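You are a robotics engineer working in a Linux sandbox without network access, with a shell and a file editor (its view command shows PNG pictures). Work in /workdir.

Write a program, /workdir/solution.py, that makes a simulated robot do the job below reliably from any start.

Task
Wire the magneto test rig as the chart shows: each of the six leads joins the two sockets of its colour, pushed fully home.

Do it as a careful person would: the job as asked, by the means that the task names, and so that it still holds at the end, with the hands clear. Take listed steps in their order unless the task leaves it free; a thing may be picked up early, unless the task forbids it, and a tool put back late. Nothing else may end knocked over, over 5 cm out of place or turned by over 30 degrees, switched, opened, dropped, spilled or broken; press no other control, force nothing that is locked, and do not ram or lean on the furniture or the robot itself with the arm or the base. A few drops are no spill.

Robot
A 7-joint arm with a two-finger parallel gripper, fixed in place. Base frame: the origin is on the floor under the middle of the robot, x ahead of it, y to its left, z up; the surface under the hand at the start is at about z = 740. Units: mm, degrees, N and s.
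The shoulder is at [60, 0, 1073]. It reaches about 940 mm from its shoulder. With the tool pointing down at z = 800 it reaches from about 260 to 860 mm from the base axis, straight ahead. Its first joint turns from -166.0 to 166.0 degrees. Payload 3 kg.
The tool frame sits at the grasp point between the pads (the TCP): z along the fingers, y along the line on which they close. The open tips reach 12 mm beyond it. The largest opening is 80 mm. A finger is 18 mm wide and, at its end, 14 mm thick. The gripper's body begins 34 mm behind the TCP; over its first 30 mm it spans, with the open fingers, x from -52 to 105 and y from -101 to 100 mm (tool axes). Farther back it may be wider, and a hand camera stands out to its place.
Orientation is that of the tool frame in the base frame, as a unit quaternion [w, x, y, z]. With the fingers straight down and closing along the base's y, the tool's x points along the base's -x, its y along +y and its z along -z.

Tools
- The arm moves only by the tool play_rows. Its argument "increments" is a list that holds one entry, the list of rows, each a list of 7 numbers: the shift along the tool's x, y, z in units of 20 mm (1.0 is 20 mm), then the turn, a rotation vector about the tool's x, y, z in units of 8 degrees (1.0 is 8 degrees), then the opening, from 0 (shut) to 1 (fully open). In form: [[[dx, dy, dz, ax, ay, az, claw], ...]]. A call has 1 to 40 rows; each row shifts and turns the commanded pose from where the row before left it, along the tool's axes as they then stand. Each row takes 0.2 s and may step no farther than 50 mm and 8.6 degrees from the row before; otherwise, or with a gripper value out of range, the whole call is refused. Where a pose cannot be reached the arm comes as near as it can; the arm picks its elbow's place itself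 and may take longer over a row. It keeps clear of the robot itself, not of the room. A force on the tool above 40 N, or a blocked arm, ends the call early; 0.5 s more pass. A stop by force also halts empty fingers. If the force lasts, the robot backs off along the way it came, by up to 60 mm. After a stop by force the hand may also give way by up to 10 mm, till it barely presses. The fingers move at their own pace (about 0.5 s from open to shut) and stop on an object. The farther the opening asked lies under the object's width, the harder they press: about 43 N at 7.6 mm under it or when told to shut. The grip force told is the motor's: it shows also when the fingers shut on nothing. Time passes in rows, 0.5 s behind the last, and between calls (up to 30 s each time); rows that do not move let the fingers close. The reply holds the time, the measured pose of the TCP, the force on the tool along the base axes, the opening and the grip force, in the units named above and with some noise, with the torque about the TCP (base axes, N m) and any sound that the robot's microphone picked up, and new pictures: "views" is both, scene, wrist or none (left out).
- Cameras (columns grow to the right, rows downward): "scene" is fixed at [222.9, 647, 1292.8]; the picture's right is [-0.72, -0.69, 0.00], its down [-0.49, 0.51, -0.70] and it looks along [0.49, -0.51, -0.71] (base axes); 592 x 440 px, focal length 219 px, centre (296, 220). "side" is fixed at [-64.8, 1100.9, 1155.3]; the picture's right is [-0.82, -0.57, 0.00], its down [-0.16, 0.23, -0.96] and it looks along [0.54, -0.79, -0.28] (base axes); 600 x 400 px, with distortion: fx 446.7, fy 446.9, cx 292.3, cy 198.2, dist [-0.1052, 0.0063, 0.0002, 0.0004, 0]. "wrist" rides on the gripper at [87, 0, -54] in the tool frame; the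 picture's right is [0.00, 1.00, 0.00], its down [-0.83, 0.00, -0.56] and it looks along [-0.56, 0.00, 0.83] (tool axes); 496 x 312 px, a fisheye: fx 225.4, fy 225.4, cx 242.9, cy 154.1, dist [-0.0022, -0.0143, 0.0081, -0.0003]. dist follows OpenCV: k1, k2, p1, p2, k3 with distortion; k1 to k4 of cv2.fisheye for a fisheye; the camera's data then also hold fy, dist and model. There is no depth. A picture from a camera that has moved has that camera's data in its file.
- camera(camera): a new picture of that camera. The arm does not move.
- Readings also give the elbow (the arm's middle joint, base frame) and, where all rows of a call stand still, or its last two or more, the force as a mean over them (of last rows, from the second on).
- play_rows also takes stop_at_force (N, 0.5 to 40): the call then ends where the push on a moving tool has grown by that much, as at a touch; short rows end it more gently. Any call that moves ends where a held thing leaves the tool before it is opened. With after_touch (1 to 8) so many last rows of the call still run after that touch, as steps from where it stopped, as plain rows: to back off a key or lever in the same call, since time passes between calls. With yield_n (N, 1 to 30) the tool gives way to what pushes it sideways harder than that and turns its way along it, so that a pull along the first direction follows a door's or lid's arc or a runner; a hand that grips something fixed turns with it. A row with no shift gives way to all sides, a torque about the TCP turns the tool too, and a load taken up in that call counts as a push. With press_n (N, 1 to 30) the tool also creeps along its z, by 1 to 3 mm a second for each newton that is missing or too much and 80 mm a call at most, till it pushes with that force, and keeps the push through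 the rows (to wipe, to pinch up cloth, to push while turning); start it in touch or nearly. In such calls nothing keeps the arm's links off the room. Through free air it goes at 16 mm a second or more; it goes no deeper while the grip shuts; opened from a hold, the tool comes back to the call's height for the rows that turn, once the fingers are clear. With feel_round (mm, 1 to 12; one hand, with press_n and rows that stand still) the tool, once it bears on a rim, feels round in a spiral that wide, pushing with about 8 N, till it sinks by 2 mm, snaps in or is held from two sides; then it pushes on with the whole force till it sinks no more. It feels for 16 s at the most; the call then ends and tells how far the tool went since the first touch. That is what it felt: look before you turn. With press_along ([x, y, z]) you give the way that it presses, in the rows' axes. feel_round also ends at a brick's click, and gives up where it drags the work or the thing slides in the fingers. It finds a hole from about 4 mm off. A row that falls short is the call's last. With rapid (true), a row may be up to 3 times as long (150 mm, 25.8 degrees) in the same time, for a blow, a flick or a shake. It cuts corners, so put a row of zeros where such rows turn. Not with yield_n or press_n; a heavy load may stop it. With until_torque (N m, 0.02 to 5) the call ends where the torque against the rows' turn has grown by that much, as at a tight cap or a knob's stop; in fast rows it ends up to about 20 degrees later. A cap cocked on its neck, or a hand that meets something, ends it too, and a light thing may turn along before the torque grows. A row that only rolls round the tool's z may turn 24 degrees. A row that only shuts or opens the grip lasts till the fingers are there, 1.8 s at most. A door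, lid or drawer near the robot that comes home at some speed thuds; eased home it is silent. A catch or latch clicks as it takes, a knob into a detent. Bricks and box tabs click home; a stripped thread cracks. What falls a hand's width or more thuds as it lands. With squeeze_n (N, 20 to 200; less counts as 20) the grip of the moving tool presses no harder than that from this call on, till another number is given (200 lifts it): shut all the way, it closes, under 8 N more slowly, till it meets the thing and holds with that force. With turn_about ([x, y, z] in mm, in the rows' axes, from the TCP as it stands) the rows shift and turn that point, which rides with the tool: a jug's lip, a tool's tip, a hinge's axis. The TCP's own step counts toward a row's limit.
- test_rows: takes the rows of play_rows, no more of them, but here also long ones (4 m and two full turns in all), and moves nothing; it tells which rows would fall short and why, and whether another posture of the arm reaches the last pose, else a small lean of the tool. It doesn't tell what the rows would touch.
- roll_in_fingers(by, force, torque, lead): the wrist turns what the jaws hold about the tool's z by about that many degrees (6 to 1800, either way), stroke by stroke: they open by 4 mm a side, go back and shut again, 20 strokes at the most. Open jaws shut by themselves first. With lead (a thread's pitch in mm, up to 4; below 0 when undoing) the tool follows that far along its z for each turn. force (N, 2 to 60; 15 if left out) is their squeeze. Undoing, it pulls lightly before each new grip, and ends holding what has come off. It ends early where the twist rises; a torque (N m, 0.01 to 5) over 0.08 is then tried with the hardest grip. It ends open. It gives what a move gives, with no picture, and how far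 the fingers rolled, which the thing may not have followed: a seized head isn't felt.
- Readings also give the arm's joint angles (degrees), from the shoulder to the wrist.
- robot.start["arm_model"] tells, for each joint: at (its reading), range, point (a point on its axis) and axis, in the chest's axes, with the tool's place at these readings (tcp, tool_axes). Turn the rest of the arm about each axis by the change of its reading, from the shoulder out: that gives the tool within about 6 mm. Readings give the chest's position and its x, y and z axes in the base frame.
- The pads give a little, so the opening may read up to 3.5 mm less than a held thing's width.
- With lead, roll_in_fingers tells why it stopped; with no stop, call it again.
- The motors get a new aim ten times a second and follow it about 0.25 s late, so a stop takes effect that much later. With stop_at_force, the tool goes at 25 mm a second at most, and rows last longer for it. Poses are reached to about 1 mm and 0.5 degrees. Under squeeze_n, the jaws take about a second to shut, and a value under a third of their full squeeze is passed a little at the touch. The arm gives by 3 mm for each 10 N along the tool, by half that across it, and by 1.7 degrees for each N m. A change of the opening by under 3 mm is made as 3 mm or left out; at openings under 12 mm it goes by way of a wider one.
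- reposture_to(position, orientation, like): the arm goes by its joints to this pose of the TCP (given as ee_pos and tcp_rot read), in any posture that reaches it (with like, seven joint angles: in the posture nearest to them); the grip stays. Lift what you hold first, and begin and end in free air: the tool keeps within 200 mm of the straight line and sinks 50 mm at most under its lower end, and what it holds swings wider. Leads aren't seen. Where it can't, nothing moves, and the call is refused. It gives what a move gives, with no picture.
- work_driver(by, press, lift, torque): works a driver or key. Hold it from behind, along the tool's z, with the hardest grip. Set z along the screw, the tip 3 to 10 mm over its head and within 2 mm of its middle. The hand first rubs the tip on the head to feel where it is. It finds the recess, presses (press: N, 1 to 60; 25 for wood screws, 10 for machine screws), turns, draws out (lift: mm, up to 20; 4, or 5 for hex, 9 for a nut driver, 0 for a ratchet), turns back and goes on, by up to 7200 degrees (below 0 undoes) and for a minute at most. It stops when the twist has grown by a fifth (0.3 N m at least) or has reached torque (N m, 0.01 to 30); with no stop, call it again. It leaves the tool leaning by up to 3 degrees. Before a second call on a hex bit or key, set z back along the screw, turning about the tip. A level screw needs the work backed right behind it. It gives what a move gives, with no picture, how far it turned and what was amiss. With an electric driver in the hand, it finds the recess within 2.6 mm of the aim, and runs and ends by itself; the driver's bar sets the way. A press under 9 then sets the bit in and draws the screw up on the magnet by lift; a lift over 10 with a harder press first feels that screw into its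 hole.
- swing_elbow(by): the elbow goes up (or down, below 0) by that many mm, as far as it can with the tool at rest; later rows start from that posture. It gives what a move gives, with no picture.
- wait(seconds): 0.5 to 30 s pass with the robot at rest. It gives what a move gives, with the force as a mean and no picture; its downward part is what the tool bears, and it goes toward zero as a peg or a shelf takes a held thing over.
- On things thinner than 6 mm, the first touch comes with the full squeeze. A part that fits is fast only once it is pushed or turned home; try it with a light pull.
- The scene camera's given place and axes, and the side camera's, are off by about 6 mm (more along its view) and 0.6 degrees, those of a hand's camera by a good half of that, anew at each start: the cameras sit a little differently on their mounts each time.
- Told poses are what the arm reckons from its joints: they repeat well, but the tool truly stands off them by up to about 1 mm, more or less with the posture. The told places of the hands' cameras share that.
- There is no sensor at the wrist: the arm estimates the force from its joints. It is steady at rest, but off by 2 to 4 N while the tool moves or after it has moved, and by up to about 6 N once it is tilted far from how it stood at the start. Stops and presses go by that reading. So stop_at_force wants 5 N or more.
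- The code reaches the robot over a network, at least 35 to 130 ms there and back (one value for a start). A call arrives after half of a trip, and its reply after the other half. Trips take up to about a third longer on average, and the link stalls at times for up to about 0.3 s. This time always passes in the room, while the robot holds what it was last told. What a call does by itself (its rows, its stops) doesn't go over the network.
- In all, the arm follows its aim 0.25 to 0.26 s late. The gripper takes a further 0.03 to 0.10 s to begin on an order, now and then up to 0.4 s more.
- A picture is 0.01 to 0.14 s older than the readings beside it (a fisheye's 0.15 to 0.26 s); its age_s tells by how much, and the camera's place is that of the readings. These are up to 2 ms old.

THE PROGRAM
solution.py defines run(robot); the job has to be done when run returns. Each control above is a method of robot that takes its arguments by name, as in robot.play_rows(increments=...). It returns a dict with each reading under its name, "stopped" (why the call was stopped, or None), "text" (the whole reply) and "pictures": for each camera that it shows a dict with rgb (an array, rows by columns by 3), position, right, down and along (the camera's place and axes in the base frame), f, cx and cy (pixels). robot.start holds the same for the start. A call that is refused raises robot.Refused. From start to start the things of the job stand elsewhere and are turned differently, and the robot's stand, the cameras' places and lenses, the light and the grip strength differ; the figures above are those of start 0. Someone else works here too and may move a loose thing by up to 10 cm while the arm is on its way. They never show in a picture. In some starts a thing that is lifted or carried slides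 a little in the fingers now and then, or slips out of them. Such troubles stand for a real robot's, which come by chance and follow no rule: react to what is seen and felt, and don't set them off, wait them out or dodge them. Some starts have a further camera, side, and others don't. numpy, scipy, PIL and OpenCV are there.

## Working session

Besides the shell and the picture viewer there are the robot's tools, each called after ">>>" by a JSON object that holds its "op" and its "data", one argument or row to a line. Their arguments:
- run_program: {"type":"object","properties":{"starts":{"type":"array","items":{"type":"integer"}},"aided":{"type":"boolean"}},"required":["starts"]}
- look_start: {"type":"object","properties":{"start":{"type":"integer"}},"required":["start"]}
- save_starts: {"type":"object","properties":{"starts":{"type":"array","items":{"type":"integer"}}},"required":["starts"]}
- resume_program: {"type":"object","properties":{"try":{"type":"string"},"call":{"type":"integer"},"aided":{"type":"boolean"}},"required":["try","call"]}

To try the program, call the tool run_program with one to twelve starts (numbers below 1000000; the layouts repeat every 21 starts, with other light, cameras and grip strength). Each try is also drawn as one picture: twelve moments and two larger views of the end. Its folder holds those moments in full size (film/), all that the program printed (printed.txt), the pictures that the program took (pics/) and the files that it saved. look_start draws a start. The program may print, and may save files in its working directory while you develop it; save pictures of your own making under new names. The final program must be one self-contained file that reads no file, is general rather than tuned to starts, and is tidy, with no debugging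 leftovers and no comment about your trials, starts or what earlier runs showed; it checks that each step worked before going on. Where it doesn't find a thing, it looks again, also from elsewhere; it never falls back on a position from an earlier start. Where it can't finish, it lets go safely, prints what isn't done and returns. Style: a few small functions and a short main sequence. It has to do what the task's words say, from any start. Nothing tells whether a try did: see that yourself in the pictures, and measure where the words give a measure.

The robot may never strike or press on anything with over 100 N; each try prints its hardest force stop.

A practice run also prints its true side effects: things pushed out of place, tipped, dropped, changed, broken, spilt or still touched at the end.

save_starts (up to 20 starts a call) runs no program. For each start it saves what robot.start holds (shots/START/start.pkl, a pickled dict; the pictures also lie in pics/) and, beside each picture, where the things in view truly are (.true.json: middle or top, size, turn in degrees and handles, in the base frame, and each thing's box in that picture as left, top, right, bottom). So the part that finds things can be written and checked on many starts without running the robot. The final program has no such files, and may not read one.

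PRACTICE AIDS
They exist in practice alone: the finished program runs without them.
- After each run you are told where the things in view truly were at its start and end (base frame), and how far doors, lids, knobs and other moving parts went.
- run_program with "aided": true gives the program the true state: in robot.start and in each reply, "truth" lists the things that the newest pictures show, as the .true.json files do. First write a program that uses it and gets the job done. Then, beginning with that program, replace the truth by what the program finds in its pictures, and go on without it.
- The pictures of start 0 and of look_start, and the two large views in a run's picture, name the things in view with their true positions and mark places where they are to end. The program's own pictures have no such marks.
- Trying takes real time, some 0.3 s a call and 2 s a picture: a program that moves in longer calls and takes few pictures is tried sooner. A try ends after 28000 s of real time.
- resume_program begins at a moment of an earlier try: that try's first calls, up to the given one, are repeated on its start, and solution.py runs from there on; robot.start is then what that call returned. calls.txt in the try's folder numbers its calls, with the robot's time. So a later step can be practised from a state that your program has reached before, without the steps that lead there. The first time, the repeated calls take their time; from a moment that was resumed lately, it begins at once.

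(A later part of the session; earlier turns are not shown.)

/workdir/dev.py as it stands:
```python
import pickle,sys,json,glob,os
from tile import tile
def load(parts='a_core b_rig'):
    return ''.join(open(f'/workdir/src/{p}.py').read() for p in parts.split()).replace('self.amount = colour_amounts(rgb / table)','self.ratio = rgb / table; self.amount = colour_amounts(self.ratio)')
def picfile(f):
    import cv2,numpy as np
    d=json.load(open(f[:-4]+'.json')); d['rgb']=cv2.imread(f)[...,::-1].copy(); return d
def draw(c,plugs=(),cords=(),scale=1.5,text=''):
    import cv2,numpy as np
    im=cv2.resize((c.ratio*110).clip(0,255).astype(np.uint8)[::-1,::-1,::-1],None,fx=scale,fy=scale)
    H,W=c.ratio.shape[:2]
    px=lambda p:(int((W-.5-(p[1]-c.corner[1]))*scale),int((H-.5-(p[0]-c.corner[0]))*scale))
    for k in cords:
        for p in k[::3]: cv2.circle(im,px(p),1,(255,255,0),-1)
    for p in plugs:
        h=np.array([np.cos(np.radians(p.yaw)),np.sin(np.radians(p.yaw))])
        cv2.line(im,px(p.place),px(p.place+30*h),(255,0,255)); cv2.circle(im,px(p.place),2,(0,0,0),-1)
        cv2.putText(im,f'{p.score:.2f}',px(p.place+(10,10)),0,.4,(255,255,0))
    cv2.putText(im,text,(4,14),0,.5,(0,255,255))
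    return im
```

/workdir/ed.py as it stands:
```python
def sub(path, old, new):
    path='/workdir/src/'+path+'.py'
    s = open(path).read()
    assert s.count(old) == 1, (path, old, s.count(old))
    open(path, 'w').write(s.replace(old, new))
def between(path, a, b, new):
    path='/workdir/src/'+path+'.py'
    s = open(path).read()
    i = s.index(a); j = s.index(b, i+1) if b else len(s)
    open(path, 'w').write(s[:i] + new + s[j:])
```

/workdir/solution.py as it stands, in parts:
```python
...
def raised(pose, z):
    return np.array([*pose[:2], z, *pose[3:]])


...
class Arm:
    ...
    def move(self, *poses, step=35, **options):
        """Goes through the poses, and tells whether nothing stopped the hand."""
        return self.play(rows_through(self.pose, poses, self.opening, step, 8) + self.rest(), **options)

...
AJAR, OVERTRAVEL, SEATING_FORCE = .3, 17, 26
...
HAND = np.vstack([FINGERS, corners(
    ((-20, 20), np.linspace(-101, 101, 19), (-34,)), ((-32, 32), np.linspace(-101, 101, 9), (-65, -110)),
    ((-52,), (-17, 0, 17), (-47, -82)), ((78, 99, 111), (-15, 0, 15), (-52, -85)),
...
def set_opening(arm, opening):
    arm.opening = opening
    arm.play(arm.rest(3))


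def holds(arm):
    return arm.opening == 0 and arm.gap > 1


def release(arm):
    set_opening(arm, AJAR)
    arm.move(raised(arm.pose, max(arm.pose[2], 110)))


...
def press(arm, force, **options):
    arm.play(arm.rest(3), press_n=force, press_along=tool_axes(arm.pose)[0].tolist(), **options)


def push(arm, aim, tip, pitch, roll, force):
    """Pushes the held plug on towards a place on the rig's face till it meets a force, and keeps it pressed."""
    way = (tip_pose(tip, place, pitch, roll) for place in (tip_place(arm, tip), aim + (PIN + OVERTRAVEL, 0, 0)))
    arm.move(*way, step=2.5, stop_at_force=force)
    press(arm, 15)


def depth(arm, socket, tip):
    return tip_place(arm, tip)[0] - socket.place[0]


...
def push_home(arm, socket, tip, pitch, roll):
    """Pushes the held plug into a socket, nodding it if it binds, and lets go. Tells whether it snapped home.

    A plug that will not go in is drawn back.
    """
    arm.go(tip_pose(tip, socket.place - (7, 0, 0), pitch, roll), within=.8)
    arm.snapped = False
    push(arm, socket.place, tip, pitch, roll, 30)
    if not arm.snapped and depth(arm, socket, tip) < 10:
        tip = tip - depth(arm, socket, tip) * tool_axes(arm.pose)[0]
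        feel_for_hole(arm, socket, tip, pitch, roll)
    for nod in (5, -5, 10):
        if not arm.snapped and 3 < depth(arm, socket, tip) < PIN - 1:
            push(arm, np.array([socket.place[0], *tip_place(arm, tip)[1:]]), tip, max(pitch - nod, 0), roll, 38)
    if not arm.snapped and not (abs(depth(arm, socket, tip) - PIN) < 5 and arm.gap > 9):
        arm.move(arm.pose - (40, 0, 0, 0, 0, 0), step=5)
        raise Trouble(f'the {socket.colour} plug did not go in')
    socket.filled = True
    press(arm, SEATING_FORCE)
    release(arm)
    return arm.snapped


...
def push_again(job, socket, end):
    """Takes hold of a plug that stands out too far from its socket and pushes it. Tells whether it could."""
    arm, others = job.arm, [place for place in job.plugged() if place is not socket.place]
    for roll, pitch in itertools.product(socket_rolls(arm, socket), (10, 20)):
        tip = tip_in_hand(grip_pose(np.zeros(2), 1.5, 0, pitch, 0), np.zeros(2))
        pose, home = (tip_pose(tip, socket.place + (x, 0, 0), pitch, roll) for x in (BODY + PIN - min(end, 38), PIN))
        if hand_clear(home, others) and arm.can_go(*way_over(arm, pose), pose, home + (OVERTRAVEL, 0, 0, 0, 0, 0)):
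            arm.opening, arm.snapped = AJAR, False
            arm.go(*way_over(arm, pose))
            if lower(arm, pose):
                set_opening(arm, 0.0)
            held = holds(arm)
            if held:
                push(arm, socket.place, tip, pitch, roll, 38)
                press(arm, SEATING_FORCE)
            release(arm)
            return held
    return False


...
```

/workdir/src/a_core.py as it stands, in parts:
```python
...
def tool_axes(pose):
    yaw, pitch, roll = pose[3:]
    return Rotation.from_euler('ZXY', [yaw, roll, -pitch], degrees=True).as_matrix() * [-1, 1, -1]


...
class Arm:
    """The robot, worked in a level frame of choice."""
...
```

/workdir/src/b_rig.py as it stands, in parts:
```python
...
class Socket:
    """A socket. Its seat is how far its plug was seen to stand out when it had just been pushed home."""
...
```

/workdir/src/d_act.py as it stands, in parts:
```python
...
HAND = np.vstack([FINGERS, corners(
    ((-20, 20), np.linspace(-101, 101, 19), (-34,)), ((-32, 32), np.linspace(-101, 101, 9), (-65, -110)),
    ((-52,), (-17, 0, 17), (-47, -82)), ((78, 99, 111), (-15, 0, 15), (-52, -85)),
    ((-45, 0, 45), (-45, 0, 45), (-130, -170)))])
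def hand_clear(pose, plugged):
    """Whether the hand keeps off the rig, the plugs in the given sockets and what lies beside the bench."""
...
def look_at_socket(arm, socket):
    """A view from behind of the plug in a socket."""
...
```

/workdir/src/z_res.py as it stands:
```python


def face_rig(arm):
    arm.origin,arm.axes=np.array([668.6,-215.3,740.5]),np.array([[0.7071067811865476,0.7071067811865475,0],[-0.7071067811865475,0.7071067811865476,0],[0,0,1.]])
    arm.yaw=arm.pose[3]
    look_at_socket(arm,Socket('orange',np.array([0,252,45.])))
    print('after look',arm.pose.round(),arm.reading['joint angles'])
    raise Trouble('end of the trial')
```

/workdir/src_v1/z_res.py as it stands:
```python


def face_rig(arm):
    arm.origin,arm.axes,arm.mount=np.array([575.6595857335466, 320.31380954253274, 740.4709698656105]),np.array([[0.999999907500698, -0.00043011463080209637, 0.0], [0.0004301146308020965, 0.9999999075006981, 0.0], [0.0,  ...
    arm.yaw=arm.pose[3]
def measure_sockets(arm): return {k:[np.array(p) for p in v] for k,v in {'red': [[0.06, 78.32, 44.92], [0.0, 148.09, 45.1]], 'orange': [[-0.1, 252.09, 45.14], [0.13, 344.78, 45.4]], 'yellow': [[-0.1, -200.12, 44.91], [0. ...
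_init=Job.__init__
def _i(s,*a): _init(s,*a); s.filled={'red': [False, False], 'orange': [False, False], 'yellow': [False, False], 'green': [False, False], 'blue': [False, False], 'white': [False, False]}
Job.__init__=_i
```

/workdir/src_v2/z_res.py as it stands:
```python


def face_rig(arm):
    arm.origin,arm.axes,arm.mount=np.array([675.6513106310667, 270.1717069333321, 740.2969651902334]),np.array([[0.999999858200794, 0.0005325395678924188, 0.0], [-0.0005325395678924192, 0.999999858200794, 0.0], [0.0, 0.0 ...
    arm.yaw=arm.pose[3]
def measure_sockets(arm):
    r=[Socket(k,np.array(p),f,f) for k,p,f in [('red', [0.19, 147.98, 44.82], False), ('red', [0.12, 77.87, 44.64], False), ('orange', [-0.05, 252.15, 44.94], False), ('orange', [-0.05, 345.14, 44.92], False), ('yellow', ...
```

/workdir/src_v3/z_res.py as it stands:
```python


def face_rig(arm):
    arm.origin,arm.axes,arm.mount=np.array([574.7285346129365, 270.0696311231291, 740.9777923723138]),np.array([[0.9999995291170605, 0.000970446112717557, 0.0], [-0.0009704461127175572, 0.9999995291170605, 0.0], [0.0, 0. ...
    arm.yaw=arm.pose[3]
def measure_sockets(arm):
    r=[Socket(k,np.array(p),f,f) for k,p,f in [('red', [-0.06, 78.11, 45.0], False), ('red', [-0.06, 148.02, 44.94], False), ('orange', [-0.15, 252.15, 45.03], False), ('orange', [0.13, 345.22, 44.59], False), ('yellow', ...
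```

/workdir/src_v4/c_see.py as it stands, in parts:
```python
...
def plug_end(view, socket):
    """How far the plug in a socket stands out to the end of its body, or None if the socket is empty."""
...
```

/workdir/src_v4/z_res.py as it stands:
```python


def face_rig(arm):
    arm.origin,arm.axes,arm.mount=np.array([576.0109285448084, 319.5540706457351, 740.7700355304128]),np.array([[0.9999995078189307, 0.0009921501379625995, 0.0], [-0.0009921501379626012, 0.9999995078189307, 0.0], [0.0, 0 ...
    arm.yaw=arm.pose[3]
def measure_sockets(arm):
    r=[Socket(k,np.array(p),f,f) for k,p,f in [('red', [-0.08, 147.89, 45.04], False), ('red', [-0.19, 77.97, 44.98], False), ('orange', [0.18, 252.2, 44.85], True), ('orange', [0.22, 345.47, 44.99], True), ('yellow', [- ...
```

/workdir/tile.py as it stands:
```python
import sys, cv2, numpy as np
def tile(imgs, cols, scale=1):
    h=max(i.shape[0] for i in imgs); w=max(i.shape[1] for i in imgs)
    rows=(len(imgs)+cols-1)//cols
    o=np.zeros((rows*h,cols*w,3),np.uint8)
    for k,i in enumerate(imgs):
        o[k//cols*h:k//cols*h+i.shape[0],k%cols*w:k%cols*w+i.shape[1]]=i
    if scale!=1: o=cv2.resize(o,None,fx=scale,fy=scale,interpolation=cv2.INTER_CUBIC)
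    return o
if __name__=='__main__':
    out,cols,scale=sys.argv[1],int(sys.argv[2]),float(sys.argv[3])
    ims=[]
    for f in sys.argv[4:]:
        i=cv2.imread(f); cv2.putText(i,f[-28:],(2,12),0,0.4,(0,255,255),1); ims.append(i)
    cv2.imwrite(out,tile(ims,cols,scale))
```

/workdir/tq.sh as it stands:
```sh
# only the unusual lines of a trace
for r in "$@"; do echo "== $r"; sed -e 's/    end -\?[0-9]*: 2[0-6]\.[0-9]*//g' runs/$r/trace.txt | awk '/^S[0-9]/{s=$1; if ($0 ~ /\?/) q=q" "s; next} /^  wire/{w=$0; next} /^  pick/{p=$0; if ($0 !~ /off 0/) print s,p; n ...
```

```bash
cd /workdir && sh tq.sh 044_start131 044_start152 044_start173 044_start142 044_start163 044_start184 044_start138 044_start143 044_start145 044_start141 044_start137 044_start144
```

```text
== 044_start131
cal [ 668.1 -215.2  740.9] [-0.42 -0.14 -9.12 -0.13  0.29  0.63] 10 views
S0   wire white -345 roll -0.0 slant -62   pick white [-103 -23 16 100 0 -5] clr 1.5 off 0 cost 2
S0      [-17 -345 54 -0 1 0]  | stop gap 11.1 F [2 -2 -0]
S0      [-15 -345 54 0 1 0] snap | None gap 11.1 F [-17 14 7]
S8   wire orange 345 roll 6.0 slant 66   pick orange [-140 366 16 96 20 0] clr 1.5 off 0 cost 4
S8      [-21 344 54 -0 19 6]  | stop gap 11.1 F [3 1 1]
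S8      [-20 344 54 -0 19 6] snap | None gap 11.1 F [-15 8 4]
S11   wire red 148 roll 0.0   pick red [-202 289 15 104 10 0] clr 1.5 off 0 cost 0
S11 check_all True 905
low score:  S5 S6 S7 S8
== 044_start152
cal [ 668.3 -216.5  740.7] [-1.05  4.17  2.74 -0.1   0.41  0.01] 17 views
S0   wire white -345 roll -0.0 slant -62   pick white [-104 -23 16 104 0 -5] clr 1.5 off 0 cost 2
S0      [-26 -344 52 0 1 0]  | stop gap 10.8 F [-3 4 3]
S0   feel [-25.4   0.    8.7]
S0      [-26 -345 52 0 0 0]  | stopped in row 3: it sank and bears agai gap 10.8 F [1 -1 -2]
S0      [-27 -344 51 -0 1 -0]  | stopped in row 3: it sank and bears agai gap 10.8 F [1 0 -1]
S0      [-33 -351 59 -0 2 0]  | None gap 10.8 F [-5 8 2]
S0   !! push_home the white plug did not go in
S2   wire yellow -200 roll 0.0   pick yellow [-199 -238 15 -108 10 0] clr 1.5 off 0 cost 7
S2   tilt 3.8 rise 2.1
S11   wire white -345 roll -0.0 slant -62   pick white [-226 -105 13 48 0 0] clr 1.5 off 0 cost 2
S11      [-21 -345 52 0 1 0]  | stop gap 10.8 F [2 2 0]
S11      [-16 -344 52 -0 -1 0] snap | LIMIT at 44 N gap 10.8 F [-4 4 3]
S12   wire white -252 roll 0.0   pick white [-202 -133 15 120 10 0] clr 1.5 off 0 cost 0
S12 check_all True 1109
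low score:  S4 S5 S6 S7
== 044_start173
cal [ 668.9 -214.9  740.5] [-0.35 -2.71 -0.76 -0.02  0.15 -0.26] 9 views
S11   wire red 148 roll 0.0   pick red [-205 292 15 108 10 0] clr 1.5 off 0 cost 0
S11 check_all True 936
low score:  S6 S7 S8
== 044_start142
cal [675.4 270.4 740.1] [-0.2   0.41  3.55  0.    0.01 -0.18] 17 views
S0   rake [-45 149 15 0 12 0] [-160 149 14 0 5 0]
S11   wire orange 345 roll 6.0 slant 58   pick orange [-105 399 16 72 28 0] clr 1.5 off 0 cost 20
S11   stretched [-56 345 130 0 10 0] [44 78 24 24 -32 73 55]
S12   wire orange 252 roll 0.0   pick orange [-210 138 16 248 20 0] clr 1.5 off 0 cost 9
S12 check_all True 968
low score: 
== 044_start163
cal [675.  269.5 740.5] [ 4.44  3.46  0.27 -0.23 -0.03  0.08] 9 views
S0   rake [-44 148 15 0 12 0] [-160 148 14 0 5 0]
S9   wire red 78 roll 0.0 slant -62   pick red [-214 413 16 100 20 0] clr 1.5 off 0 cost 6
S9   tilt 1.3 rise 2.2
S12   wire orange 252 roll 0.0   pick orange [-202 132 16 252 20 0] clr 1.5 off 0 cost 12
S12   stretched [-56 343 187 0 10 0] [54 72 -18 27 10 75 48]
S12 check_all True 934
low score: 
== 044_start184
cal [674.9 270.9 740.7] [ 2.13 -0.21  2.36 -0.34  0.37  0.44] 9 views
S0   rake [-44 147 15 0 12 0] [-160 147 14 0 5 0]
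S1   wire white -345 roll -0.0 slant -62   pick white [-101 -336 17 -67 10 5] clr 1.5 off 0 cost 6
S1   tilt 3.2 rise 2.1
S11   wire orange 346 roll 6.0 slant 58   pick orange [-101 409 16 68 28 0] clr 1.5 off 0 cost 22
S11      [-35 345 56 -0 27 5]  | stop gap 11.0 F [2 0 -1]
S11      [-24 344 57 -0 23 5]  | LIMIT at 51 N gap 11.0 F [-4 -4 1]
S11      [-25 344 55 -0 32 6]  | LIMIT at 50 N gap 11.0 F [-6 -7 2]
S11   push_again [0 346 45] 28
S11      [-17 343 55 -0 19 11]  | LIMIT at 45 N gap 11.0 F [-2 -6 2]
S11   stretched [-57 343 169 -0 10 -0] [50 73 -2 27 -6 74 51]
S12   wire orange 252 roll 0.0   pick orange [-205 135 16 252 20 0] clr 1.5 off 0 cost 11
S12   stretched [-57 346 130 0 10 0] [55 76 -18 29 10 70 48]
S12 check_all True 955
low score: 
== 044_start138
cal [ 597.1 -144.   740.7] [ 1.26  1.3   4.95  0.45  0.04 -0.18] 17 views
   unwound to [119 17 -137 151 -17 48 61] None
S0   rake [-64 -252 15 0 12 0] [-160 -252 14 0 5 0]
S0      [-64 -252 17 -0 12 -0]  | stop gap 0.0 F [-0 -0 4]
S1   wire white -345 roll -0.0 slant -66   pick white [-99 3 15 59 10 0] clr 1.5 off 0 cost 6
S1      [-19 -345 53 -0 8 0]  | stop gap 11.3 F [-2 1 -1]
S1      [-9 -345 53 0 3 0] snap | None gap 11.3 F [-28 28 5]
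S1      [-8 -346 80 -0 3 -0]  | LIMIT at 40 N gap 24.2 F [-0 -0 0]
S11   wire green -148 roll 0.0 slant -66   pick green [-84 -427 18 -68 20 5] clr 1.5 off 0 cost 15
S11      [-83 -427 32 -68 20 5]  | stop gap 24.2 F [-0 1 4]
S11   !! pick something lies beside the green lead
S12   wire green -148 roll 0.0 slant -66   pick green [-83 -428 18 -68 20 5] clr 1.5 off 0 cost 15
S12      [-84 -426 28 -68 20 6]  | stop gap 23.4 F [-1 -1 2]
S12   !! pick something lies beside the green lead
S13   wire green -148 roll 0.0 slant -70   pick green [-84 -427 18 -68 20 5] clr 1.5 off 0 cost 15
S13      [-84 -428 28 -68 20 6]  | stop gap 24.6 F [-4 2 4]
S13   !! pick something lies beside the green lead
S14   shift to [-150 -420 16 74 20 0]
S15   wire green -148 roll 0.0 slant -62   pick green [-149 -411 15 -108 10 0] clr 1.5 off 0 cost 0
S15   tilt 5.4 rise 2.5
S16   wire green -78 roll 0.0   pick green [-191 73 15 104 10 0] clr 1.5 off 0 cost 0
S16 check_all True 1162
low score: 
== 044_start143
cal [675.8 219.3 740.6] [-4.56  2.07 -4.54 -0.03 -0.02  0.35] 9 views
S11   wire red 148 roll 0.0   pick red [-223 282 15 116 10 0] clr 1.5 off 0 cost 0
S11 check_all True 927
low score: 
== 044_start145
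cal [676.1 218.9 741.4] [ 1.79  0.53 -8.96 -0.31  0.16 -0.16] 9 views
S0   rake [-34 155 16 0 28 0] [-160 155 14 0 5 0]
S7   wire orange 252 roll 0.0   pick orange [-215 135 15 248 10 0] clr 1.5 off 0 cost 8
S7   rake [-73 -2 15 0 12 0] [-160 -2 14 0 5 0]
S11   wire green -148 roll 0.0   pick green [-190 -301 15 -104 10 0] clr 1.5 off 0 cost 0
S11   tilt -3.5 rise -3.7
S13   wire red 148 roll 0.0   pick red [-195 297 15 104 10 0] clr 1.5 off 0 cost 0
S13 check_all True 966
low score:  S3 S8 S9 S10
== 044_start141
   no view [-99 -40 101 25 10 -25] [74 35 -29 118 160 -33 -140]
   no view [-100 137 90 0 22 0] [60 39 -2 101 147 -32 -94]
cal [524.  269.1 739.3] [ 3.23 -2.54 -3.26  0.1  -0.03  0.24] 23 views
S0   rake [-40 -99 16 0 20 0] [-160 -99 14 0 5 0]
S0      [-46 -100 16 0 19 0]  | stop gap 0.0 F [-2 -2 4]
S0   !! go the hand was stopped on its way [-160 -99 14 0 5 0] at [-46 -100 16 0 19 0] q [-8 30 21 138 -110 14 118]
S1   rake [-44 -110 16 0 20 0] [-160 -110 14 0 5 0]
S1      [-114 -111 15 0 11 0]  | stop gap 0.0 F [-0 -0 1]
S1   !! go the hand was stopped on its way [-160 -110 14 0 5 0] at [-114 -111 15 0 11 0] q [-11 26 22 147 -100 11 109]
S7   wire green -79 roll 0.0   pick green [-202 67 15 108 10 0] clr 1.5 off 0 cost 0
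S7      [-32 -79 55 0 10 -0]  | stop gap 11.2 F [-2 -0 1]
S7   feel [-25.3   0.   16.6]
S7      [-16 -76 53 0 6 -0]  | stopped in row 3: it sank and bears agai gap 11.2 F [-3 -2 3]
S10   wire red 77 roll 0.0 slant -62   pick red [-205 444 16 92 20 0] clr 1.5 off 0 cost 2
S10      [-13 80 82 1 18 -0]  | LIMIT at 40 N gap 24.5 F [0 -2 2]
S13   wire yellow -27 roll 0.0   pick yellow [-216 10 15 116 10 0] clr 1.5 off 0 cost 0
S13      [-216 10 15 116 10 -0]  | stop gap 24.1 F [-2 -0 1]
S13     end 347: 27.0
S13 check_all True 1077
low score: 
== 044_start137
cal [525.5 218.7 739.9] [ 1.82 -2.47  3.47  0.09  0.11  0.17] 9 views
S0   rake [-62 -334 15 0 12 0] [-160 -334 14 0 5 0]
S1   rake [-69 333 15 0 12 0] [-160 333 14 0 5 0]
S2   rake [-18 330 16 0 28 0] [-160 330 14 0 5 0]
S2   !! rake something lies behind the cord
S3   rake [-18 336 16 0 28 0] [-160 336 14 0 5 0]
S6   wire green -148 roll 0.0 slant -62   pick green [-155 -35 15 84 10 0] clr 1.5 off 0 cost 0
S6   tilt 5.1 rise 3.0
S8   wire white -345 roll -0.0 slant -62   pick white [-161 -384 15 -84 10 0] clr 1.5 off 0 cost 0
S8      [-33 -346 56 -0 9 0]  | stop gap 11.3 F [-4 0 2]
S8   feel [-27.4  -0.   14.8]
S12   wire red 78 roll 0.0   pick red [-186 -75 15 -104 10 0] clr 1.5 off 0 cost 15
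S12   shift to [-132 216 14 124 10 0]
S12   pick orange [-149 248 14 128 10 0] clr 0.3 off 138 cost 68
S12     gap 5.5
S12   !! pick the orange lead was not gripped well
S13   shift to [-180 301 14 117 10 0]
S13   pick blue [-175 319 14 87 10 0] clr 0.3 off 66 cost 86
S13     gap 0.0
S13   !! pick the blue lead was not gripped well
S14   shift to [-180 301 14 117 10 0]
S14   pick blue [-186 320 14 84 10 0] clr 0.3 off 66 cost 11
S18   wire orange 252 roll 0.0   pick orange [-183 120 15 260 10 0] clr 1.5 off 0 cost 10
S18 check_all True 1253
low score: 
== 044_start144
cal [525.8 369.4 741.3] [-0.23  1.97  4.55 -0.25  0.37  0.16] 9 views
S0   rake [-37 101 16 0 20 0] [-160 101 14 0 5 0]
S5   wire blue 200 roll 0.0 slant 62   pick blue [-196 82 15 260 10 0] clr 1.5 off 0 cost 6
S5      [-32 201 56 0 13 -0]  | stop gap 11.4 F [-3 -1 -1]
S5   feel [-28.9   0.   17.8]
S12   wire red 148 roll 0.0   pick red [-192 298 15 108 10 0] clr 1.5 off 0 cost 0
S12 check_all True 970
low score: 
```

```bash
cd /workdir && cat t_last.py && python3 t_last.py 044 && ls runs | tail -15
```

```text
import cv2,glob,sys,numpy as np
rows=[]
for d in sorted(glob.glob(f'runs/{sys.argv[1]}_*')):
    F=sorted(glob.glob(d+'/pics/*_wrist.png'),key=lambda f:int(f.split('/')[-1].split('_')[0]))[-12:]
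    ims=[cv2.resize(cv2.convertScaleAbs(cv2.imread(f)[120:200,208:278],alpha=1.4),None,fx=1.5,fy=1.3,interpolation=cv2.INTER_CUBIC) for f in F]
    r=np.hstack(ims); cv2.putText(r,d.split('start')[1],(2,14),0,.5,(0,255,255),2); rows.append(r)
cv2.imwrite('v/a.png',np.vstack(rows))
041_start4321
042_start120
043_start56789
044_start131
044_start137
044_start138
044_start141
044_start142
044_start143
044_start144
044_start145
044_start152
044_start163
044_start173
044_start184
```

View /workdir/v/a.png

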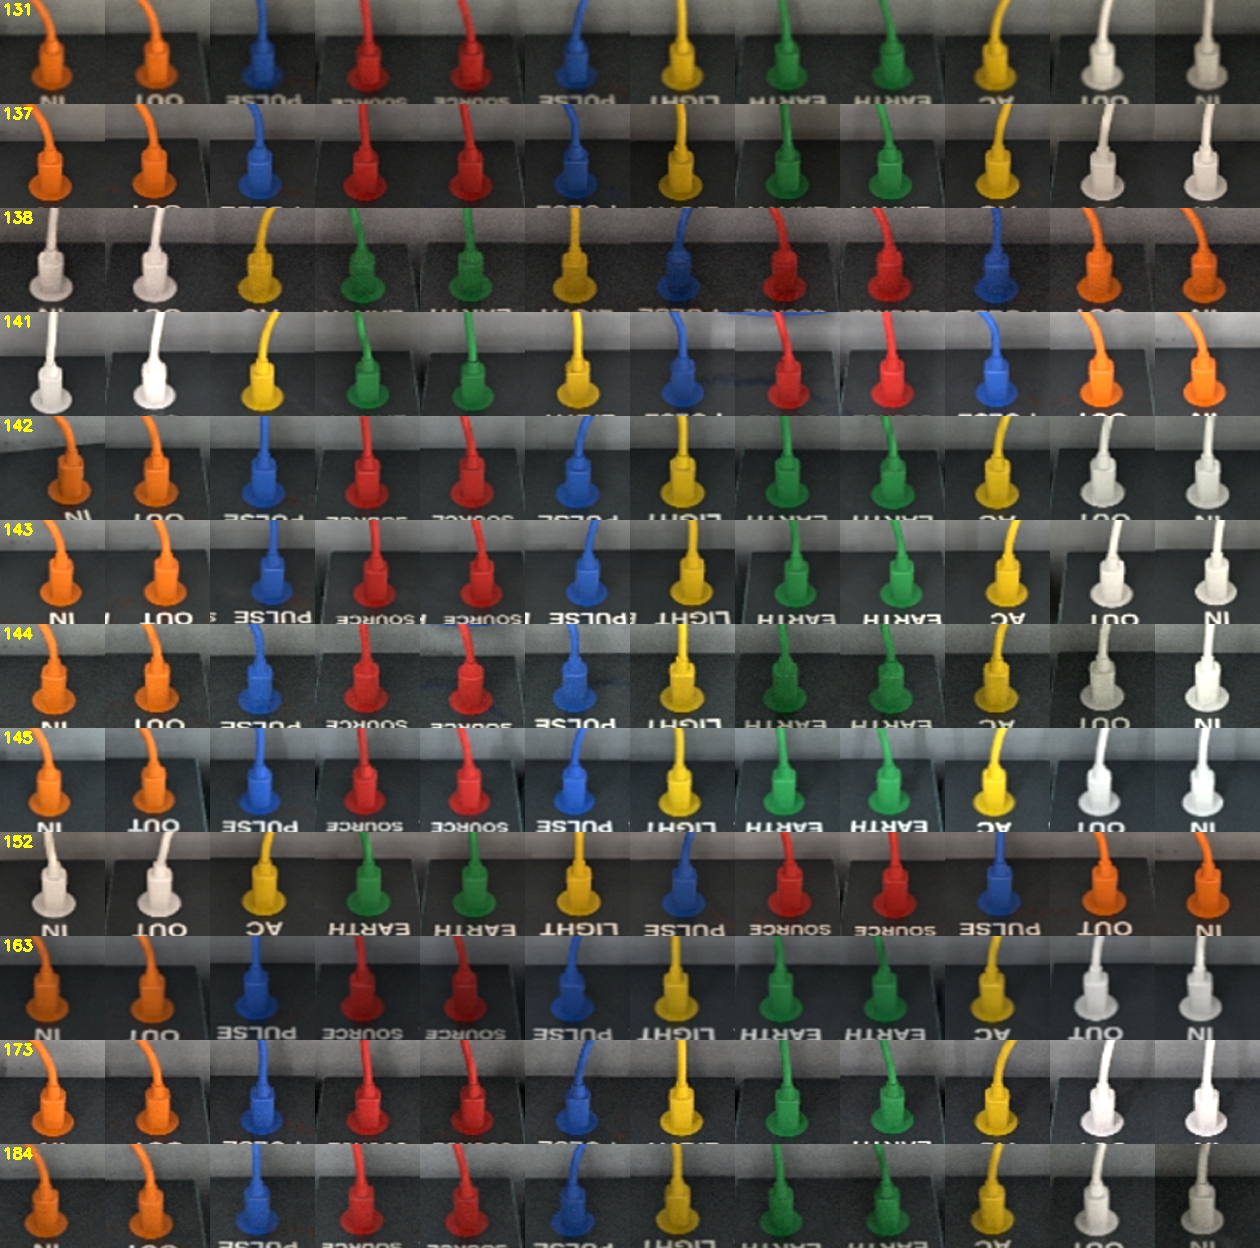

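```bash
cd /workdir && ls runs/044_start138 && grep -n "" runs/044_start138/calls.txt | sed -n 1,5p | cut -c1-300; grep -n -i "passed its\|limit" runs/044_start138/calls.txt | cut -c1-400; grep -n -i "passed its\|limit" runs/044_start141/calls.txt | cut -c1-400; echo; grep -c LIMIT runs/03[67]_*/trace.txt | tr '\n' ' '; grep -h LIMIT runs/03[67]_*/trace.txt | cut -c1-150; cat res.py
```

```text
calls.txt
film
film.png
log.pkl
pics
printed.txt
solution.py
trace.txt
1:1 0.1 s test_rows
2:2 3.8 s play_rows
3:3 3.9 s camera
4:4 4.0 s test_rows
5:5 7.5 s play_rows

runs/036_start63/trace.txt:0 runs/036_start65/trace.txt:0 runs/036_start66/trace.txt:3 runs/036_start67/trace.txt:0 runs/036_start68/trace.txt:1 runs/036_start69/trace.txt:1 runs/036_start70/trace.txt:0 runs/036_start71/trace.txt:1 runs/036_start72/trace.txt:1 runs/036_start73/trace.txt:0 runs/036_start74/trace.txt:0 runs/036_start75/trace.txt:0 runs/037_start76/trace.txt:0 runs/037_start77/trace.txt:0 runs/037_start78/trace.txt:0 runs/037_start79/trace.txt:0 runs/037_start80/trace.txt:0 runs/037_start81/trace.txt:0 runs/037_start82/trace.txt:0 runs/037_start83/trace.txt:1 runs/037_start85/trace.txt:0 runs/037_start87/trace.txt:0 runs/037_start89/trace.txt:3 runs/037_start95/trace.txt:3      [-21 200 55 0 15 -0]  | LIMIT at 46 N gap 10.9 F [-4 -1 2]
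     [-22 200 53 -0 24 -0]  | LIMIT at 44 N gap 11.1 F [-4 -1 4]
     [-16 200 55 0 10 -0] snap | LIMIT at 46 N gap 11.1 F [-5 0 0]
     [-17 -149 55 0 5 0] snap | LIMIT at 47 N gap 10.9 F [-5 6 1]
     [-18 -26 54 0 9 -0]  | LIMIT at 43 N gap 11.2 F [-5 -3 3]
     [-17 78 56 0 5 -0] snap | LIMIT at 45 N gap 11.0 F [-5 -3 4]
     [-99 -405 27 -83 10 -0]  | LIMIT at 40 N gap 24.4 F [1 1 1]
     [-10 79 54 0 3 0] snap | LIMIT at 57 N gap 11.0 F [-9 -4 4]
     [-14 200 54 0 4 -0] snap | LIMIT at 43 N gap 11.2 F [0 0 -1]
     [-14 252 55 0 4 -1] snap | LIMIT at 44 N gap 11.2 F [-2 -0 -0]
     [-17 26 54 0 9 -0]  | LIMIT at 41 N gap 11.2 F [-4 3 3]
     [-14 -149 54 0 1 -0] snap | LIMIT at 42 N gap 10.8 F [-2 -2 -1]
     [-12 -253 55 0 3 -0] snap | LIMIT at 41 N gap 10.8 F [-3 1 4]
     [-18 251 55 0 5 0] snap | LIMIT at 44 N gap 10.8 F [-4 -3 2]
# python3 res.py RUN SURVEYINDEX  -> src/z_res.py : skips the calibration, for resume_program
import pickle,sys,numpy as np
LL=pickle.load(open(f'runs/{sys.argv[1]}/log.pkl','rb')); c=LL[0]
l=[l for l in LL if l['tag']=='survey'][int(sys.argv[2])]
S=[(k,np.round(p,2).tolist(),f) for (k,p),f in zip(c['S'],l['filled'])]
print('clock',l['clock'])
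open('src/z_res.py','w').write(f"""

def face_rig(arm):
    arm.origin,arm.axes,arm.mount=np.array({c['origin'].tolist()}),np.array({c['axes'].tolist()}),np.array({c['mount'].tolist()})
    arm.yaw=arm.pose[3]
def measure_sockets(arm):
    r=[Socket(k,np.array(p),f,f) for k,p,f in {S}]; _cal(r,arm); return r
""")
```

```bash
cd /workdir && ls shots | head -30; python3 - <<'E'
import json,glob
f=sorted(glob.glob('shots/0/*.true.json')+glob.glob('shots/0/pics/*.true.json')+glob.glob('pics/*.true.json'))[0]
print(f)
d=json.load(open(f))
for t in (d if isinstance(d,list) else d.get('things',d)):
    print(str(t)[:230])
E
```

```text
0
1
10
11
12
13
14
15
16
17
18
19
2
20
3
4
5
6
7
8
9
shots/0/pics/000_scene.true.json
{'name': 'orange lead', 'centre': [533.0, 577.0, 742.0], 'corners': [[525.0, 435.0, 746.0], [540.0, 719.0, 746.0], [540.0, 719.0, 746.0], [525.0, 435.0, 746.0]], 'top_z': 746.0, 'box': [175, 263, 271, 334]}
{'name': 'orange plug', 'centre': [541.0, 742.0, 746.0], 'size': [12.0, 12.0, 50.0], 'yaw': 20.0, 'tilt': 90, 'foot_top_z': [740.0, 752.0], 'box': [152, 333, 175, 351]}
{'name': 'orange plug', 'centre': [524.0, 412.0, 746.0], 'size': [12.0, 12.0, 50.0], 'yaw': 32.0, 'tilt': 90, 'foot_top_z': [740.0, 752.0], 'box': [270, 253, 283, 263]}
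{'name': 'blue lead', 'centre': [457.0, 466.0, 742.0], 'corners': [[497.0, 330.0, 746.0], [417.0, 603.0, 746.0], [417.0, 603.0, 746.0], [497.0, 330.0, 746.0]], 'top_z': 746.0, 'box': [248, 247, 302, 334]}
{'name': 'blue plug', 'centre': [411.0, 625.0, 746.0], 'size': [12.0, 12.0, 50.0], 'yaw': 179.0, 'tilt': 90, 'foot_top_z': [740.0, 752.0], 'box': [234, 333, 249, 356]}
{'name': 'blue plug', 'centre': [503.0, 308.0, 746.0], 'size': [12.0, 12.0, 50.0], 'yaw': -179.0, 'tilt': 90, 'foot_top_z': [740.0, 752.0], 'box': [301, 237, 309, 248]}
{'name': 'red lead', 'centre': [331.0, 422.0, 742.0], 'corners': [[361.0, 561.0, 746.0], [361.0, 561.0, 746.0], [301.0, 283.0, 746.0], [301.0, 283.0, 746.0]], 'top_z': 746.0, 'box': [279, 276, 365, 339]}
{'name': 'red plug', 'centre': [366.0, 583.0, 746.0], 'size': [12.0, 12.0, 50.0], 'yaw': 6.0, 'tilt': 90, 'foot_top_z': [740.0, 752.0], 'box': [259, 337, 279, 353]}
{'name': 'red plug', 'centre': [296.0, 261.0, 746.0], 'size': [12.0, 12.0, 50.0], 'yaw': 13.0, 'tilt': 90, 'foot_top_z': [740.0, 752.0], 'box': [365, 268, 377, 278]}
{'name': 'yellow lead', 'centre': [366.0, 28.0, 742.0], 'corners': [[383.0, -113.0, 746.0], [349.0, 169.0, 746.0], [349.0, 169.0, 746.0], [383.0, -113.0, 746.0]], 'top_z': 746.0, 'box': [371, 198, 400, 243]}
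{'name': 'yellow plug', 'centre': [346.0, 192.0, 746.0], 'size': [12.0, 12.0, 50.0], 'yaw': 172.0, 'tilt': 90, 'foot_top_z': [740.0, 752.0], 'box': [364, 243, 372, 254]}
{'name': 'yellow plug', 'centre': [386.0, -136.0, 746.0], 'size': [12.0, 12.0, 50.0], 'yaw': 173.0, 'tilt': 90, 'foot_top_z': [740.0, 752.0]}
{'name': 'green lead', 'centre': [391.0, 205.0, 744.0], 'corners': [[417.0, 66.0, 747.0], [379.0, 346.0, 746.0], [379.0, 346.0, 746.0], [417.0, 66.0, 747.0]], 'top_z': 747.0, 'box': [330, 217, 369, 273]}
{'name': 'green plug', 'centre': [379.0, 369.0, 746.0], 'size': [12.0, 12.0, 50.0], 'yaw': -166.0, 'tilt': 90, 'foot_top_z': [740.0, 752.0], 'box': [318, 272, 331, 285]}
{'name': 'green plug', 'centre': [422.0, 44.0, 746.0], 'size': [12.0, 12.0, 50.0], 'yaw': -76.0, 'tilt': 88, 'foot_top_z': [739.0, 753.0]}
{'name': 'white lead', 'centre': [416.0, 122.0, 744.0], 'corners': [[451.0, -15.0, 746.0], [404.0, 261.0, 746.0], [404.0, 261.0, 746.0], [451.0, -15.0, 746.0]], 'top_z': 746.0, 'box': [340, 202, 372, 250]}
```

```bash
cd /workdir && python3 - <<'E'
import pickle,numpy as np
for run in ('044_start138','044_start141'):
    L=pickle.load(open(f'runs/{run}/log.pkl','rb'))
    print(run)
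    for i,l in enumerate(L):
        if l['tag']=='survey': print(i,'survey',round(l['clock']))
        if l['tag']=='push': print(i,'  push',l['colour'],l['socket'].round(1),l['tip'].round(1),l['pitch'],l['roll'])
        if l['tag']=='pushed': print(i,'    pushed',l['pose'].round(1),l['snapped'])
E
cat show.py t_close.py
```

```text
044_start138
1 survey 92
2 survey 133
5   push white [-1.000e-01 -3.451e+02  4.510e+01] [-30.8   0.   14.7] 10.0 -0.0
7     pushed [-1.840e+01 -3.451e+02  5.300e+01 -5.000e-01  7.800e+00  3.000e-01] False
8     pushed [-8.700e+00 -3.454e+02  5.310e+01  1.000e-01  3.600e+00  1.000e-01] True
10 survey 208
13   push white [   0.  -252.1   45.1] [-31.6   0.   14.9] 10.0 0.0
15     pushed [-1.470e+01 -2.524e+02  5.370e+01 -1.000e-01  9.400e+00 -1.000e-01] True
17 survey 273
20   push blue [ 0.  26.  44.9] [-29.4  -0.   22. ] 20.0 0.0
22     pushed [-16.8  25.8  54.9   0.2  19.7  -0.4] True
24 survey 346
27   push blue [  0.  199.9  44.9] [-31.2  -0.   16.2] 10.0 0.0
29     pushed [-14.4 199.8  54.7   0.2   9.1  -0.2] True
31 survey 410
34   push orange [-1.000e-01  3.451e+02  4.500e+01] [-31.6  -0.   15.5] 10.0 0.0
36     pushed [-1.520e+01  3.449e+02  5.430e+01 -1.000e-01  9.200e+00 -4.000e-01] True
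38 survey 484
41   push orange [ -0.  252.1  44.9] [-31.8  -0.   15. ] 10.0 0.0
43     pushed [-1.610e+01  2.518e+02  5.330e+01  1.000e-01  8.300e+00  2.000e-01] True
45 survey 558
48   push yellow [  0.  -25.9  45. ] [-31.1   0.   14.5] 10.0 0.0
50     pushed [-14.6 -26.2  53.1   0.1   9.3  -0.4] True
52 survey 634
55   push yellow [   0.  -200.    45.1] [-30.   -0.   21.5] 20.0 0.0
57     pushed [ -17.1 -200.    54.3   -0.3   19.4    0.2] True
59 survey 701
62   push red [  0.  148.   44.9] [-31.4   0.   15.4] 10.0 0.0
64     pushed [-1.47e+01  1.48e+02  5.39e+01  2.00e-01  8.70e+00 -1.00e-01] True
66 survey 776
69   push red [ 0.  78.1 44.9] [-31.4   0.   15.1] 10.0 0.0
71     pushed [-14.8  77.9  53.5   0.1   9.3  -0.6] True
73 survey 847
75 survey 884
77 survey 925
79 survey 968
82 survey 1021
85   push green [   0. -148.   45.] [-31.9  -0.   14.7] 10.0 0.0
87     pushed [ -15.6 -148.3   54.4    0.2    3.6   -0.3] True
89 survey 1095
92   push green [  0.  -78.1  45.1] [-30.8  -0.   14.4] 10.0 0.0
94     pushed [-14.4 -78.5  53.1   0.2  10.6  -0.1] True
044_start141
1 survey 115
2 survey 157
3 survey 201
6   push white [   0.5 -344.4   45.4] [-31.8  -0.   15.4] 10.0 -0.0
8     pushed [-1.300e+01 -3.438e+02  5.390e+01 -1.000e-01  9.100e+00  2.000e-01] True
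10 survey 274
13   push white [   0.3 -252.    45.4] [-31.9  -0.   15.8] 10.0 0.0
15     pushed [-1.370e+01 -2.499e+02  5.460e+01  5.000e-01  8.600e+00 -2.000e-01] True
17 survey 338
20   push blue [  0.4 200.3  44.4] [-32.1  -0.   16. ] 10.0 0.0
22     pushed [-1.830e+01  2.018e+02  5.440e+01  6.000e-01  9.400e+00  2.000e-01] True
24 survey 413
28   push blue [ 0.4 25.7 44.5] [-32.3   0.   18. ] 10.0 0.0
30     pushed [-17.6  27.2  56.7   0.5   9.5   0. ] True
32 survey 487
35   push green [  -0.4 -148.5   45.4] [-31.7  -0.   16.1] 10.0 0.0
37     pushed [ -12.6 -146.1   54.9    0.5    9.1   -0.5] True
39 survey 562
42   push green [  0.  -78.9  44.9] [-31.5  -0.   15.7] 10.0 0.0
44     pushed [-28.  -78.8  55.7   0.2  11.   -0.3] False
45     pushed [ -8.9 -76.   53.5   0.7   4.7  -0.5] True
47 survey 644
50   push orange [  0.5 347.   44.5] [-29.8   0.   22.9] 20.0 0.0
52     pushed [-2.030e+01  3.471e+02  5.520e+01  2.000e-01  1.950e+01  0.000e+00] True
54 survey 716
57   push orange [  0.4 252.7  44.2] [-31.3  -0.   15.7] 10.0 0.0
59     pushed [-18.  253.1  54.1   0.3   9.5  -0.4] True
61 survey 790
64   push red [-1.  77.4 45.4] [-29.7   0.   23.2] 20.0 0.0
66     pushed [-16.9  79.9  55.5   0.8  18.9  -0.5] True
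68 survey 865
71   push red [ -0.7 147.6  45.2] [-31.8   0.   15.5] 10.0 0.0
73     pushed [-18.3 149.1  54.    0.2   9.3  -0.3] True
75 survey 931
79   push yellow [  -0.3 -200.2   45.6] [-31.7   0.    8.3] 0.0 0.0
81     pushed [-1.350e+01 -1.984e+02  5.190e+01  2.000e-01  1.400e+00  1.000e-01] True
83 survey 1010
86   push yellow [ -0.1 -26.7  45.1] [-31.7   0.   15.7] 10.0 0.0
88     pushed [-17.6 -24.4  54.1   0.8   9.5   0.2] True
from dev import *
exec(load('a_core b_rig c_see'))
import time
ims=[];d=None
args=sys.argv[1:]
items=[]
for a in args:
    if '_' in a: d=a; L=[l for l in pickle.load(open(f'runs/{d}/log.pkl','rb')) if l['tag']=='survey']
    elif a=='all': items+=[(d,i,L[i]) for i in range(len(L))]
    else: items.append((d,int(a),L[int(a)]))
for d,i,l in items:
    c=Survey([View(*v[:3]) for v in l['views']])
    P=[p for n in COLOURS for p in c.plugs(n)]
    ims.append(draw(c,P,[np.repeat(c.cord(p),3,0) for p in P] if os.environ.get('C') else [],scale=.6 if len(items)>6 else .9,text=f'{d} S{i}'))
cv2.imwrite('v/a.png',tile(ims,3 if len(items)>6 else 2))
from dev import *
exec(load('a_core b_rig c_see'))
d=sys.argv[1]; L=pickle.load(open(f'runs/{d}/log.pkl','rb')); n=-1; ims=[]
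want=set(map(int,sys.argv[2:]))
for l in L:
    if l['tag']=='survey': n+=1
    if n in want and l['tag'] in('close','inhand'):
        for v in l['views']:
            im=np.ascontiguousarray(v[0]['rgb'][...,::-1]); cv2.putText(im,f"S{n} {l['tag']}",(5,20),0,.6,(255,255,255),2); ims.append(im)
cv2.imwrite('v/b.png',tile(ims,3))
```

```bash
cd /workdir && python3 - <<'E'
from dev import *
exec(load('a_core b_rig c_see d_act'))
for z in (18,28,32):
    pose=np.array([-84,-427,z,-68,20,5.])
    P=pose[:3]+HAND@tool_axes(pose).T
    near=P[P[:,0]>-15]
    print(z,hand_clear(pose,[np.array([0,-345,45]),np.array([0,-252,45])]))
    print(near.round(0))
E
python3 show.py 044_start138 11 14; ls runs/044_start138/pics | wc -l; awk '$2>846 && $2<890' runs/044_start138/calls.txt | tr '\n' ';'
```

```text
18 True
[[ -12. -406.   63.]
 [  -2. -401.   64.]
 [   9. -397.   65.]
 [ -15. -366.   51.]
 [  -4. -362.   52.]
 [   6. -399.   99.]
 [  -3. -386.  141.]
 [ -14. -342.   77.]]
28 True
[[ -12. -406.   73.]
 [  -2. -401.   74.]
 [   9. -397.   75.]
 [ -15. -366.   61.]
 [  -4. -362.   62.]
 [   6. -399.  109.]
 [  -3. -386.  151.]
 [ -14. -342.   87.]]
32 True
[[ -12. -406.   77.]
 [  -2. -401.   78.]
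 [   9. -397.   79.]
 [ -15. -366.   65.]
 [  -4. -362.   66.]
 [   6. -399.  113.]
 [  -3. -386.  155.]
 [ -14. -342.   91.]]
372
575 847.4 s play_rows;576 849.6 s test_rows;577 849.6 s test_rows;578 849.7 s test_rows;579 854.2 s play_rows;580 855.0 s play_rows;581 855.1 s camera;582 858.5 s play_rows;583 859.6 s play_rows;584 860.8 s play_rows;585 862.3 s play_rows;586 864.1 s play_rows;587 867.3 s reposture_to;588 868.7 s play_rows;589 868.7 s test_rows;590 871.5 s play_rows;591 871.5 s camera;592 871.6 s test_rows;593 873.6 s play_rows;594 873.6 s camera;595 873.7 s test_rows;596 875.6 s play_rows;597 875.7 s camera;598 875.7 s test_rows;599 877.7 s play_rows;600 877.8 s camera;601 877.8 s test_rows;602 879.8 s play_rows;603 879.8 s camera;604 879.9 s test_rows;605 881.9 s play_rows;606 882.0 s camera;607 884.0 s play_rows;608 886.2 s test_rows;609 886.3 s test_rows;610 886.4 s test_rows;
```

View /workdir/v/a.png

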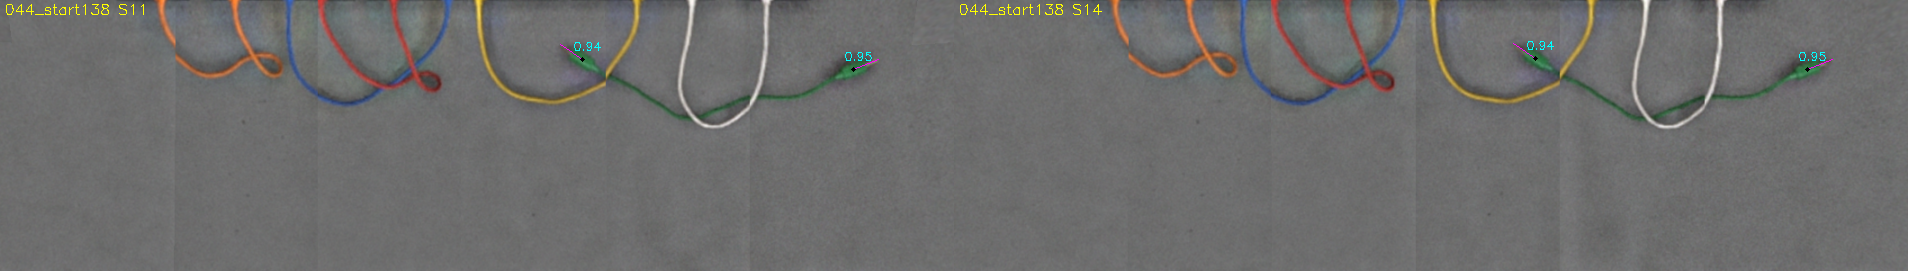

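```bash
cd /workdir && cp -r src src_v5 && python3 - <<'E'
from ed import *
sub('d_act',"""    ((-20, 20), np.linspace(-101, 101, 19), (-34,)), ((-32, 32), np.linspace(-101, 101, 9), (-65, -110)),""",
"""    ((-20, 0, 20), np.linspace(-101, 101, 19), (-34,)), ((-32, 0, 32), np.linspace(-101, 101, 9), (-65, -110)),""")
sub('d_act',"""def depth(arm, socket, tip):""",'''def seat(arm):
    """Presses the held plug fully home, lets go, and takes the hand back from the rig's face and up."""
    press(arm, SEATING_FORCE)
    set_opening(arm, AJAR)
    back = arm.pose - (10, 0, 0, 0, 0, 0)
    arm.move(back, raised(back, 110))


def depth(arm, socket, tip):''')
sub('d_act',"""    press(arm, SEATING_FORCE)
    release(arm)
    return arm.snapped""","""    seat(arm)
    return arm.snapped""")
sub('e_plan',"""            held = holds(arm)
            if held:
                push(arm, socket.place, tip, pitch, roll, 38)
                press(arm, SEATING_FORCE)
            release(arm)
            return held
""","""            if not holds(arm):
                release(arm)
                return False
            push(arm, socket.place, tip, pitch, roll, 38)
            seat(arm)
            return True
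""")
sub('d_act',"def seat(arm):","def seat_and_leave(arm):")
sub('d_act',"    seat(arm)\n","    seat_and_leave(arm)\n")
sub('e_plan',"            seat(arm)\n","            seat_and_leave(arm)\n")
E
diff -r src_v5 src; sh mk.sh src/z_log.py; cp solution.py sol_045.py
python3 - <<'E'
from dev import *
exec(load('a_core b_rig c_see d_act'))
print(hand_clear(np.array([-84,-427,18,-68,20,5.]),[]), len(HAND))
E
awk '$2>130 && $2<200' runs/044_start138/calls.txt | tr '\n' ';'; cat src/z_exp.py
```

```text
diff -r src_v5/d_act.py src/d_act.py
26c26
<     ((-20, 20), np.linspace(-101, 101, 19), (-34,)), ((-32, 32), np.linspace(-101, 101, 9), (-65, -110)),
---
>     ((-20, 0, 20), np.linspace(-101, 101, 19), (-34,)), ((-32, 0, 32), np.linspace(-101, 101, 9), (-65, -110)),
189a190,197
> def seat_and_leave(arm):
>     """Presses the held plug fully home, lets go, and takes the hand back from the rig's face and up."""
>     press(arm, SEATING_FORCE)
>     set_opening(arm, AJAR)
>     back = arm.pose - (10, 0, 0, 0, 0, 0)
>     arm.move(back, raised(back, 110))
> 
> 
245,246c253
<     press(arm, SEATING_FORCE)
<     release(arm)
---
>     seat_and_leave(arm)
diff -r src_v5/e_plan.py src/e_plan.py
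57,62c57,62
<             held = holds(arm)
<             if held:
<                 push(arm, socket.place, tip, pitch, roll, 38)
<                 press(arm, SEATING_FORCE)
<             release(arm)
<             return held
---
>             if not holds(arm):
>                 release(arm)
>                 return False
>             push(arm, socket.place, tip, pitch, roll, 38)
>             seat_and_leave(arm)
>             return True
False 183
101 130.8 s play_rows;102 130.8 s camera;103 132.9 s play_rows;104 136.1 s test_rows;105 136.1 s test_rows;106 136.2 s test_rows;107 140.3 s play_rows;108 140.4 s camera;109 143.9 s play_rows;110 146.1 s play_rows;111 147.8 s play_rows;112 160.0 s play_rows;113 165.6 s play_rows;114 170.3 s play_rows;115 172.2 s play_rows;116 173.4 s play_rows;117 173.4 s camera;118 176.1 s play_rows;119 176.2 s camera;120 176.3 s test_rows;121 177.6 s play_rows;122 181.2 s play_rows;123 182.4 s play_rows;124 185.2 s play_rows;125 186.3 s play_rows;126 187.5 s play_rows;127 189.3 s play_rows;128 190.3 s play_rows;129 190.4 s test_rows;130 191.8 s play_rows;131 191.8 s camera;132 193.6 s play_rows;133 193.6 s test_rows;134 195.4 s play_rows;135 195.4 s camera;136 195.5 s test_rows;137 197.4 s play_rows;138 197.5 s camera;139 197.5 s test_rows;140 199.5 s play_rows;141 199.6 s camera;142 199.6 s test_rows;
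def run(robot):
    arm=Arm(robot); face_rig(arm)
    print(arm.pose.round(),arm.reading['joint angles'])
    for pose in ([-137,-400,210,0,-20,0],[-137,80,210,0,-20,0]):
        rows = rows_through(arm.pose, [pose], 1.0, 150, 40)
        print(robot.test_rows(increments=[rows])['text'][:600])
    print([ (j['range']) for j in robot.start['arm_model']['joints']] if 'arm_model' in robot.start and 'joints' in robot.start['arm_model'] else str(robot.start.get('arm_model'))[:900])
```

```bash
cd /workdir && python3 res.py 044_start138 1 && cat >> src/z_res.py <<'E'
def run(robot):
    arm=Arm(robot); face_rig(arm); arm.opening=0.0
    print('start',arm.pose.round(1),arm.gap)
    play=arm.play
    def told(rows,**k):
        r=play(rows,**k); print(len(rows),k.get('press_n'),arm.pose.round(1),arm.gap,arm.reading['contact_force'],arm.reading['stopped'],arm.reading.get('heard')); return r
    arm.play=told
    seat_and_leave(arm)
    s=Socket('white',np.array([0,-345.,45]))
    print('end',plug_end(look_at_socket(arm,s),s.place))
E
sh mk.sh src/z_log.py src/z_res.py; awk '$2>830 && $2<858' runs/044_start141/calls.txt | tr '\n' ';'
```

```text
clock 132.9
570 830.4 s play_rows;571 830.5 s camera;572 833.2 s play_rows;573 833.2 s camera;574 833.3 s test_rows;575 834.7 s play_rows;576 839.1 s play_rows;577 840.3 s play_rows;578 841.5 s play_rows;579 843.7 s play_rows;580 844.8 s play_rows;581 844.8 s test_rows;582 846.4 s play_rows;583 846.4 s camera;584 848.2 s play_rows;585 850.3 s reposture_to;586 850.4 s test_rows;587 853.4 s play_rows;588 853.4 s camera;589 853.5 s test_rows;590 855.5 s play_rows;591 855.5 s camera;592 855.6 s test_rows;593 857.6 s play_rows;594 857.6 s camera;595 857.7 s test_rows;
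```

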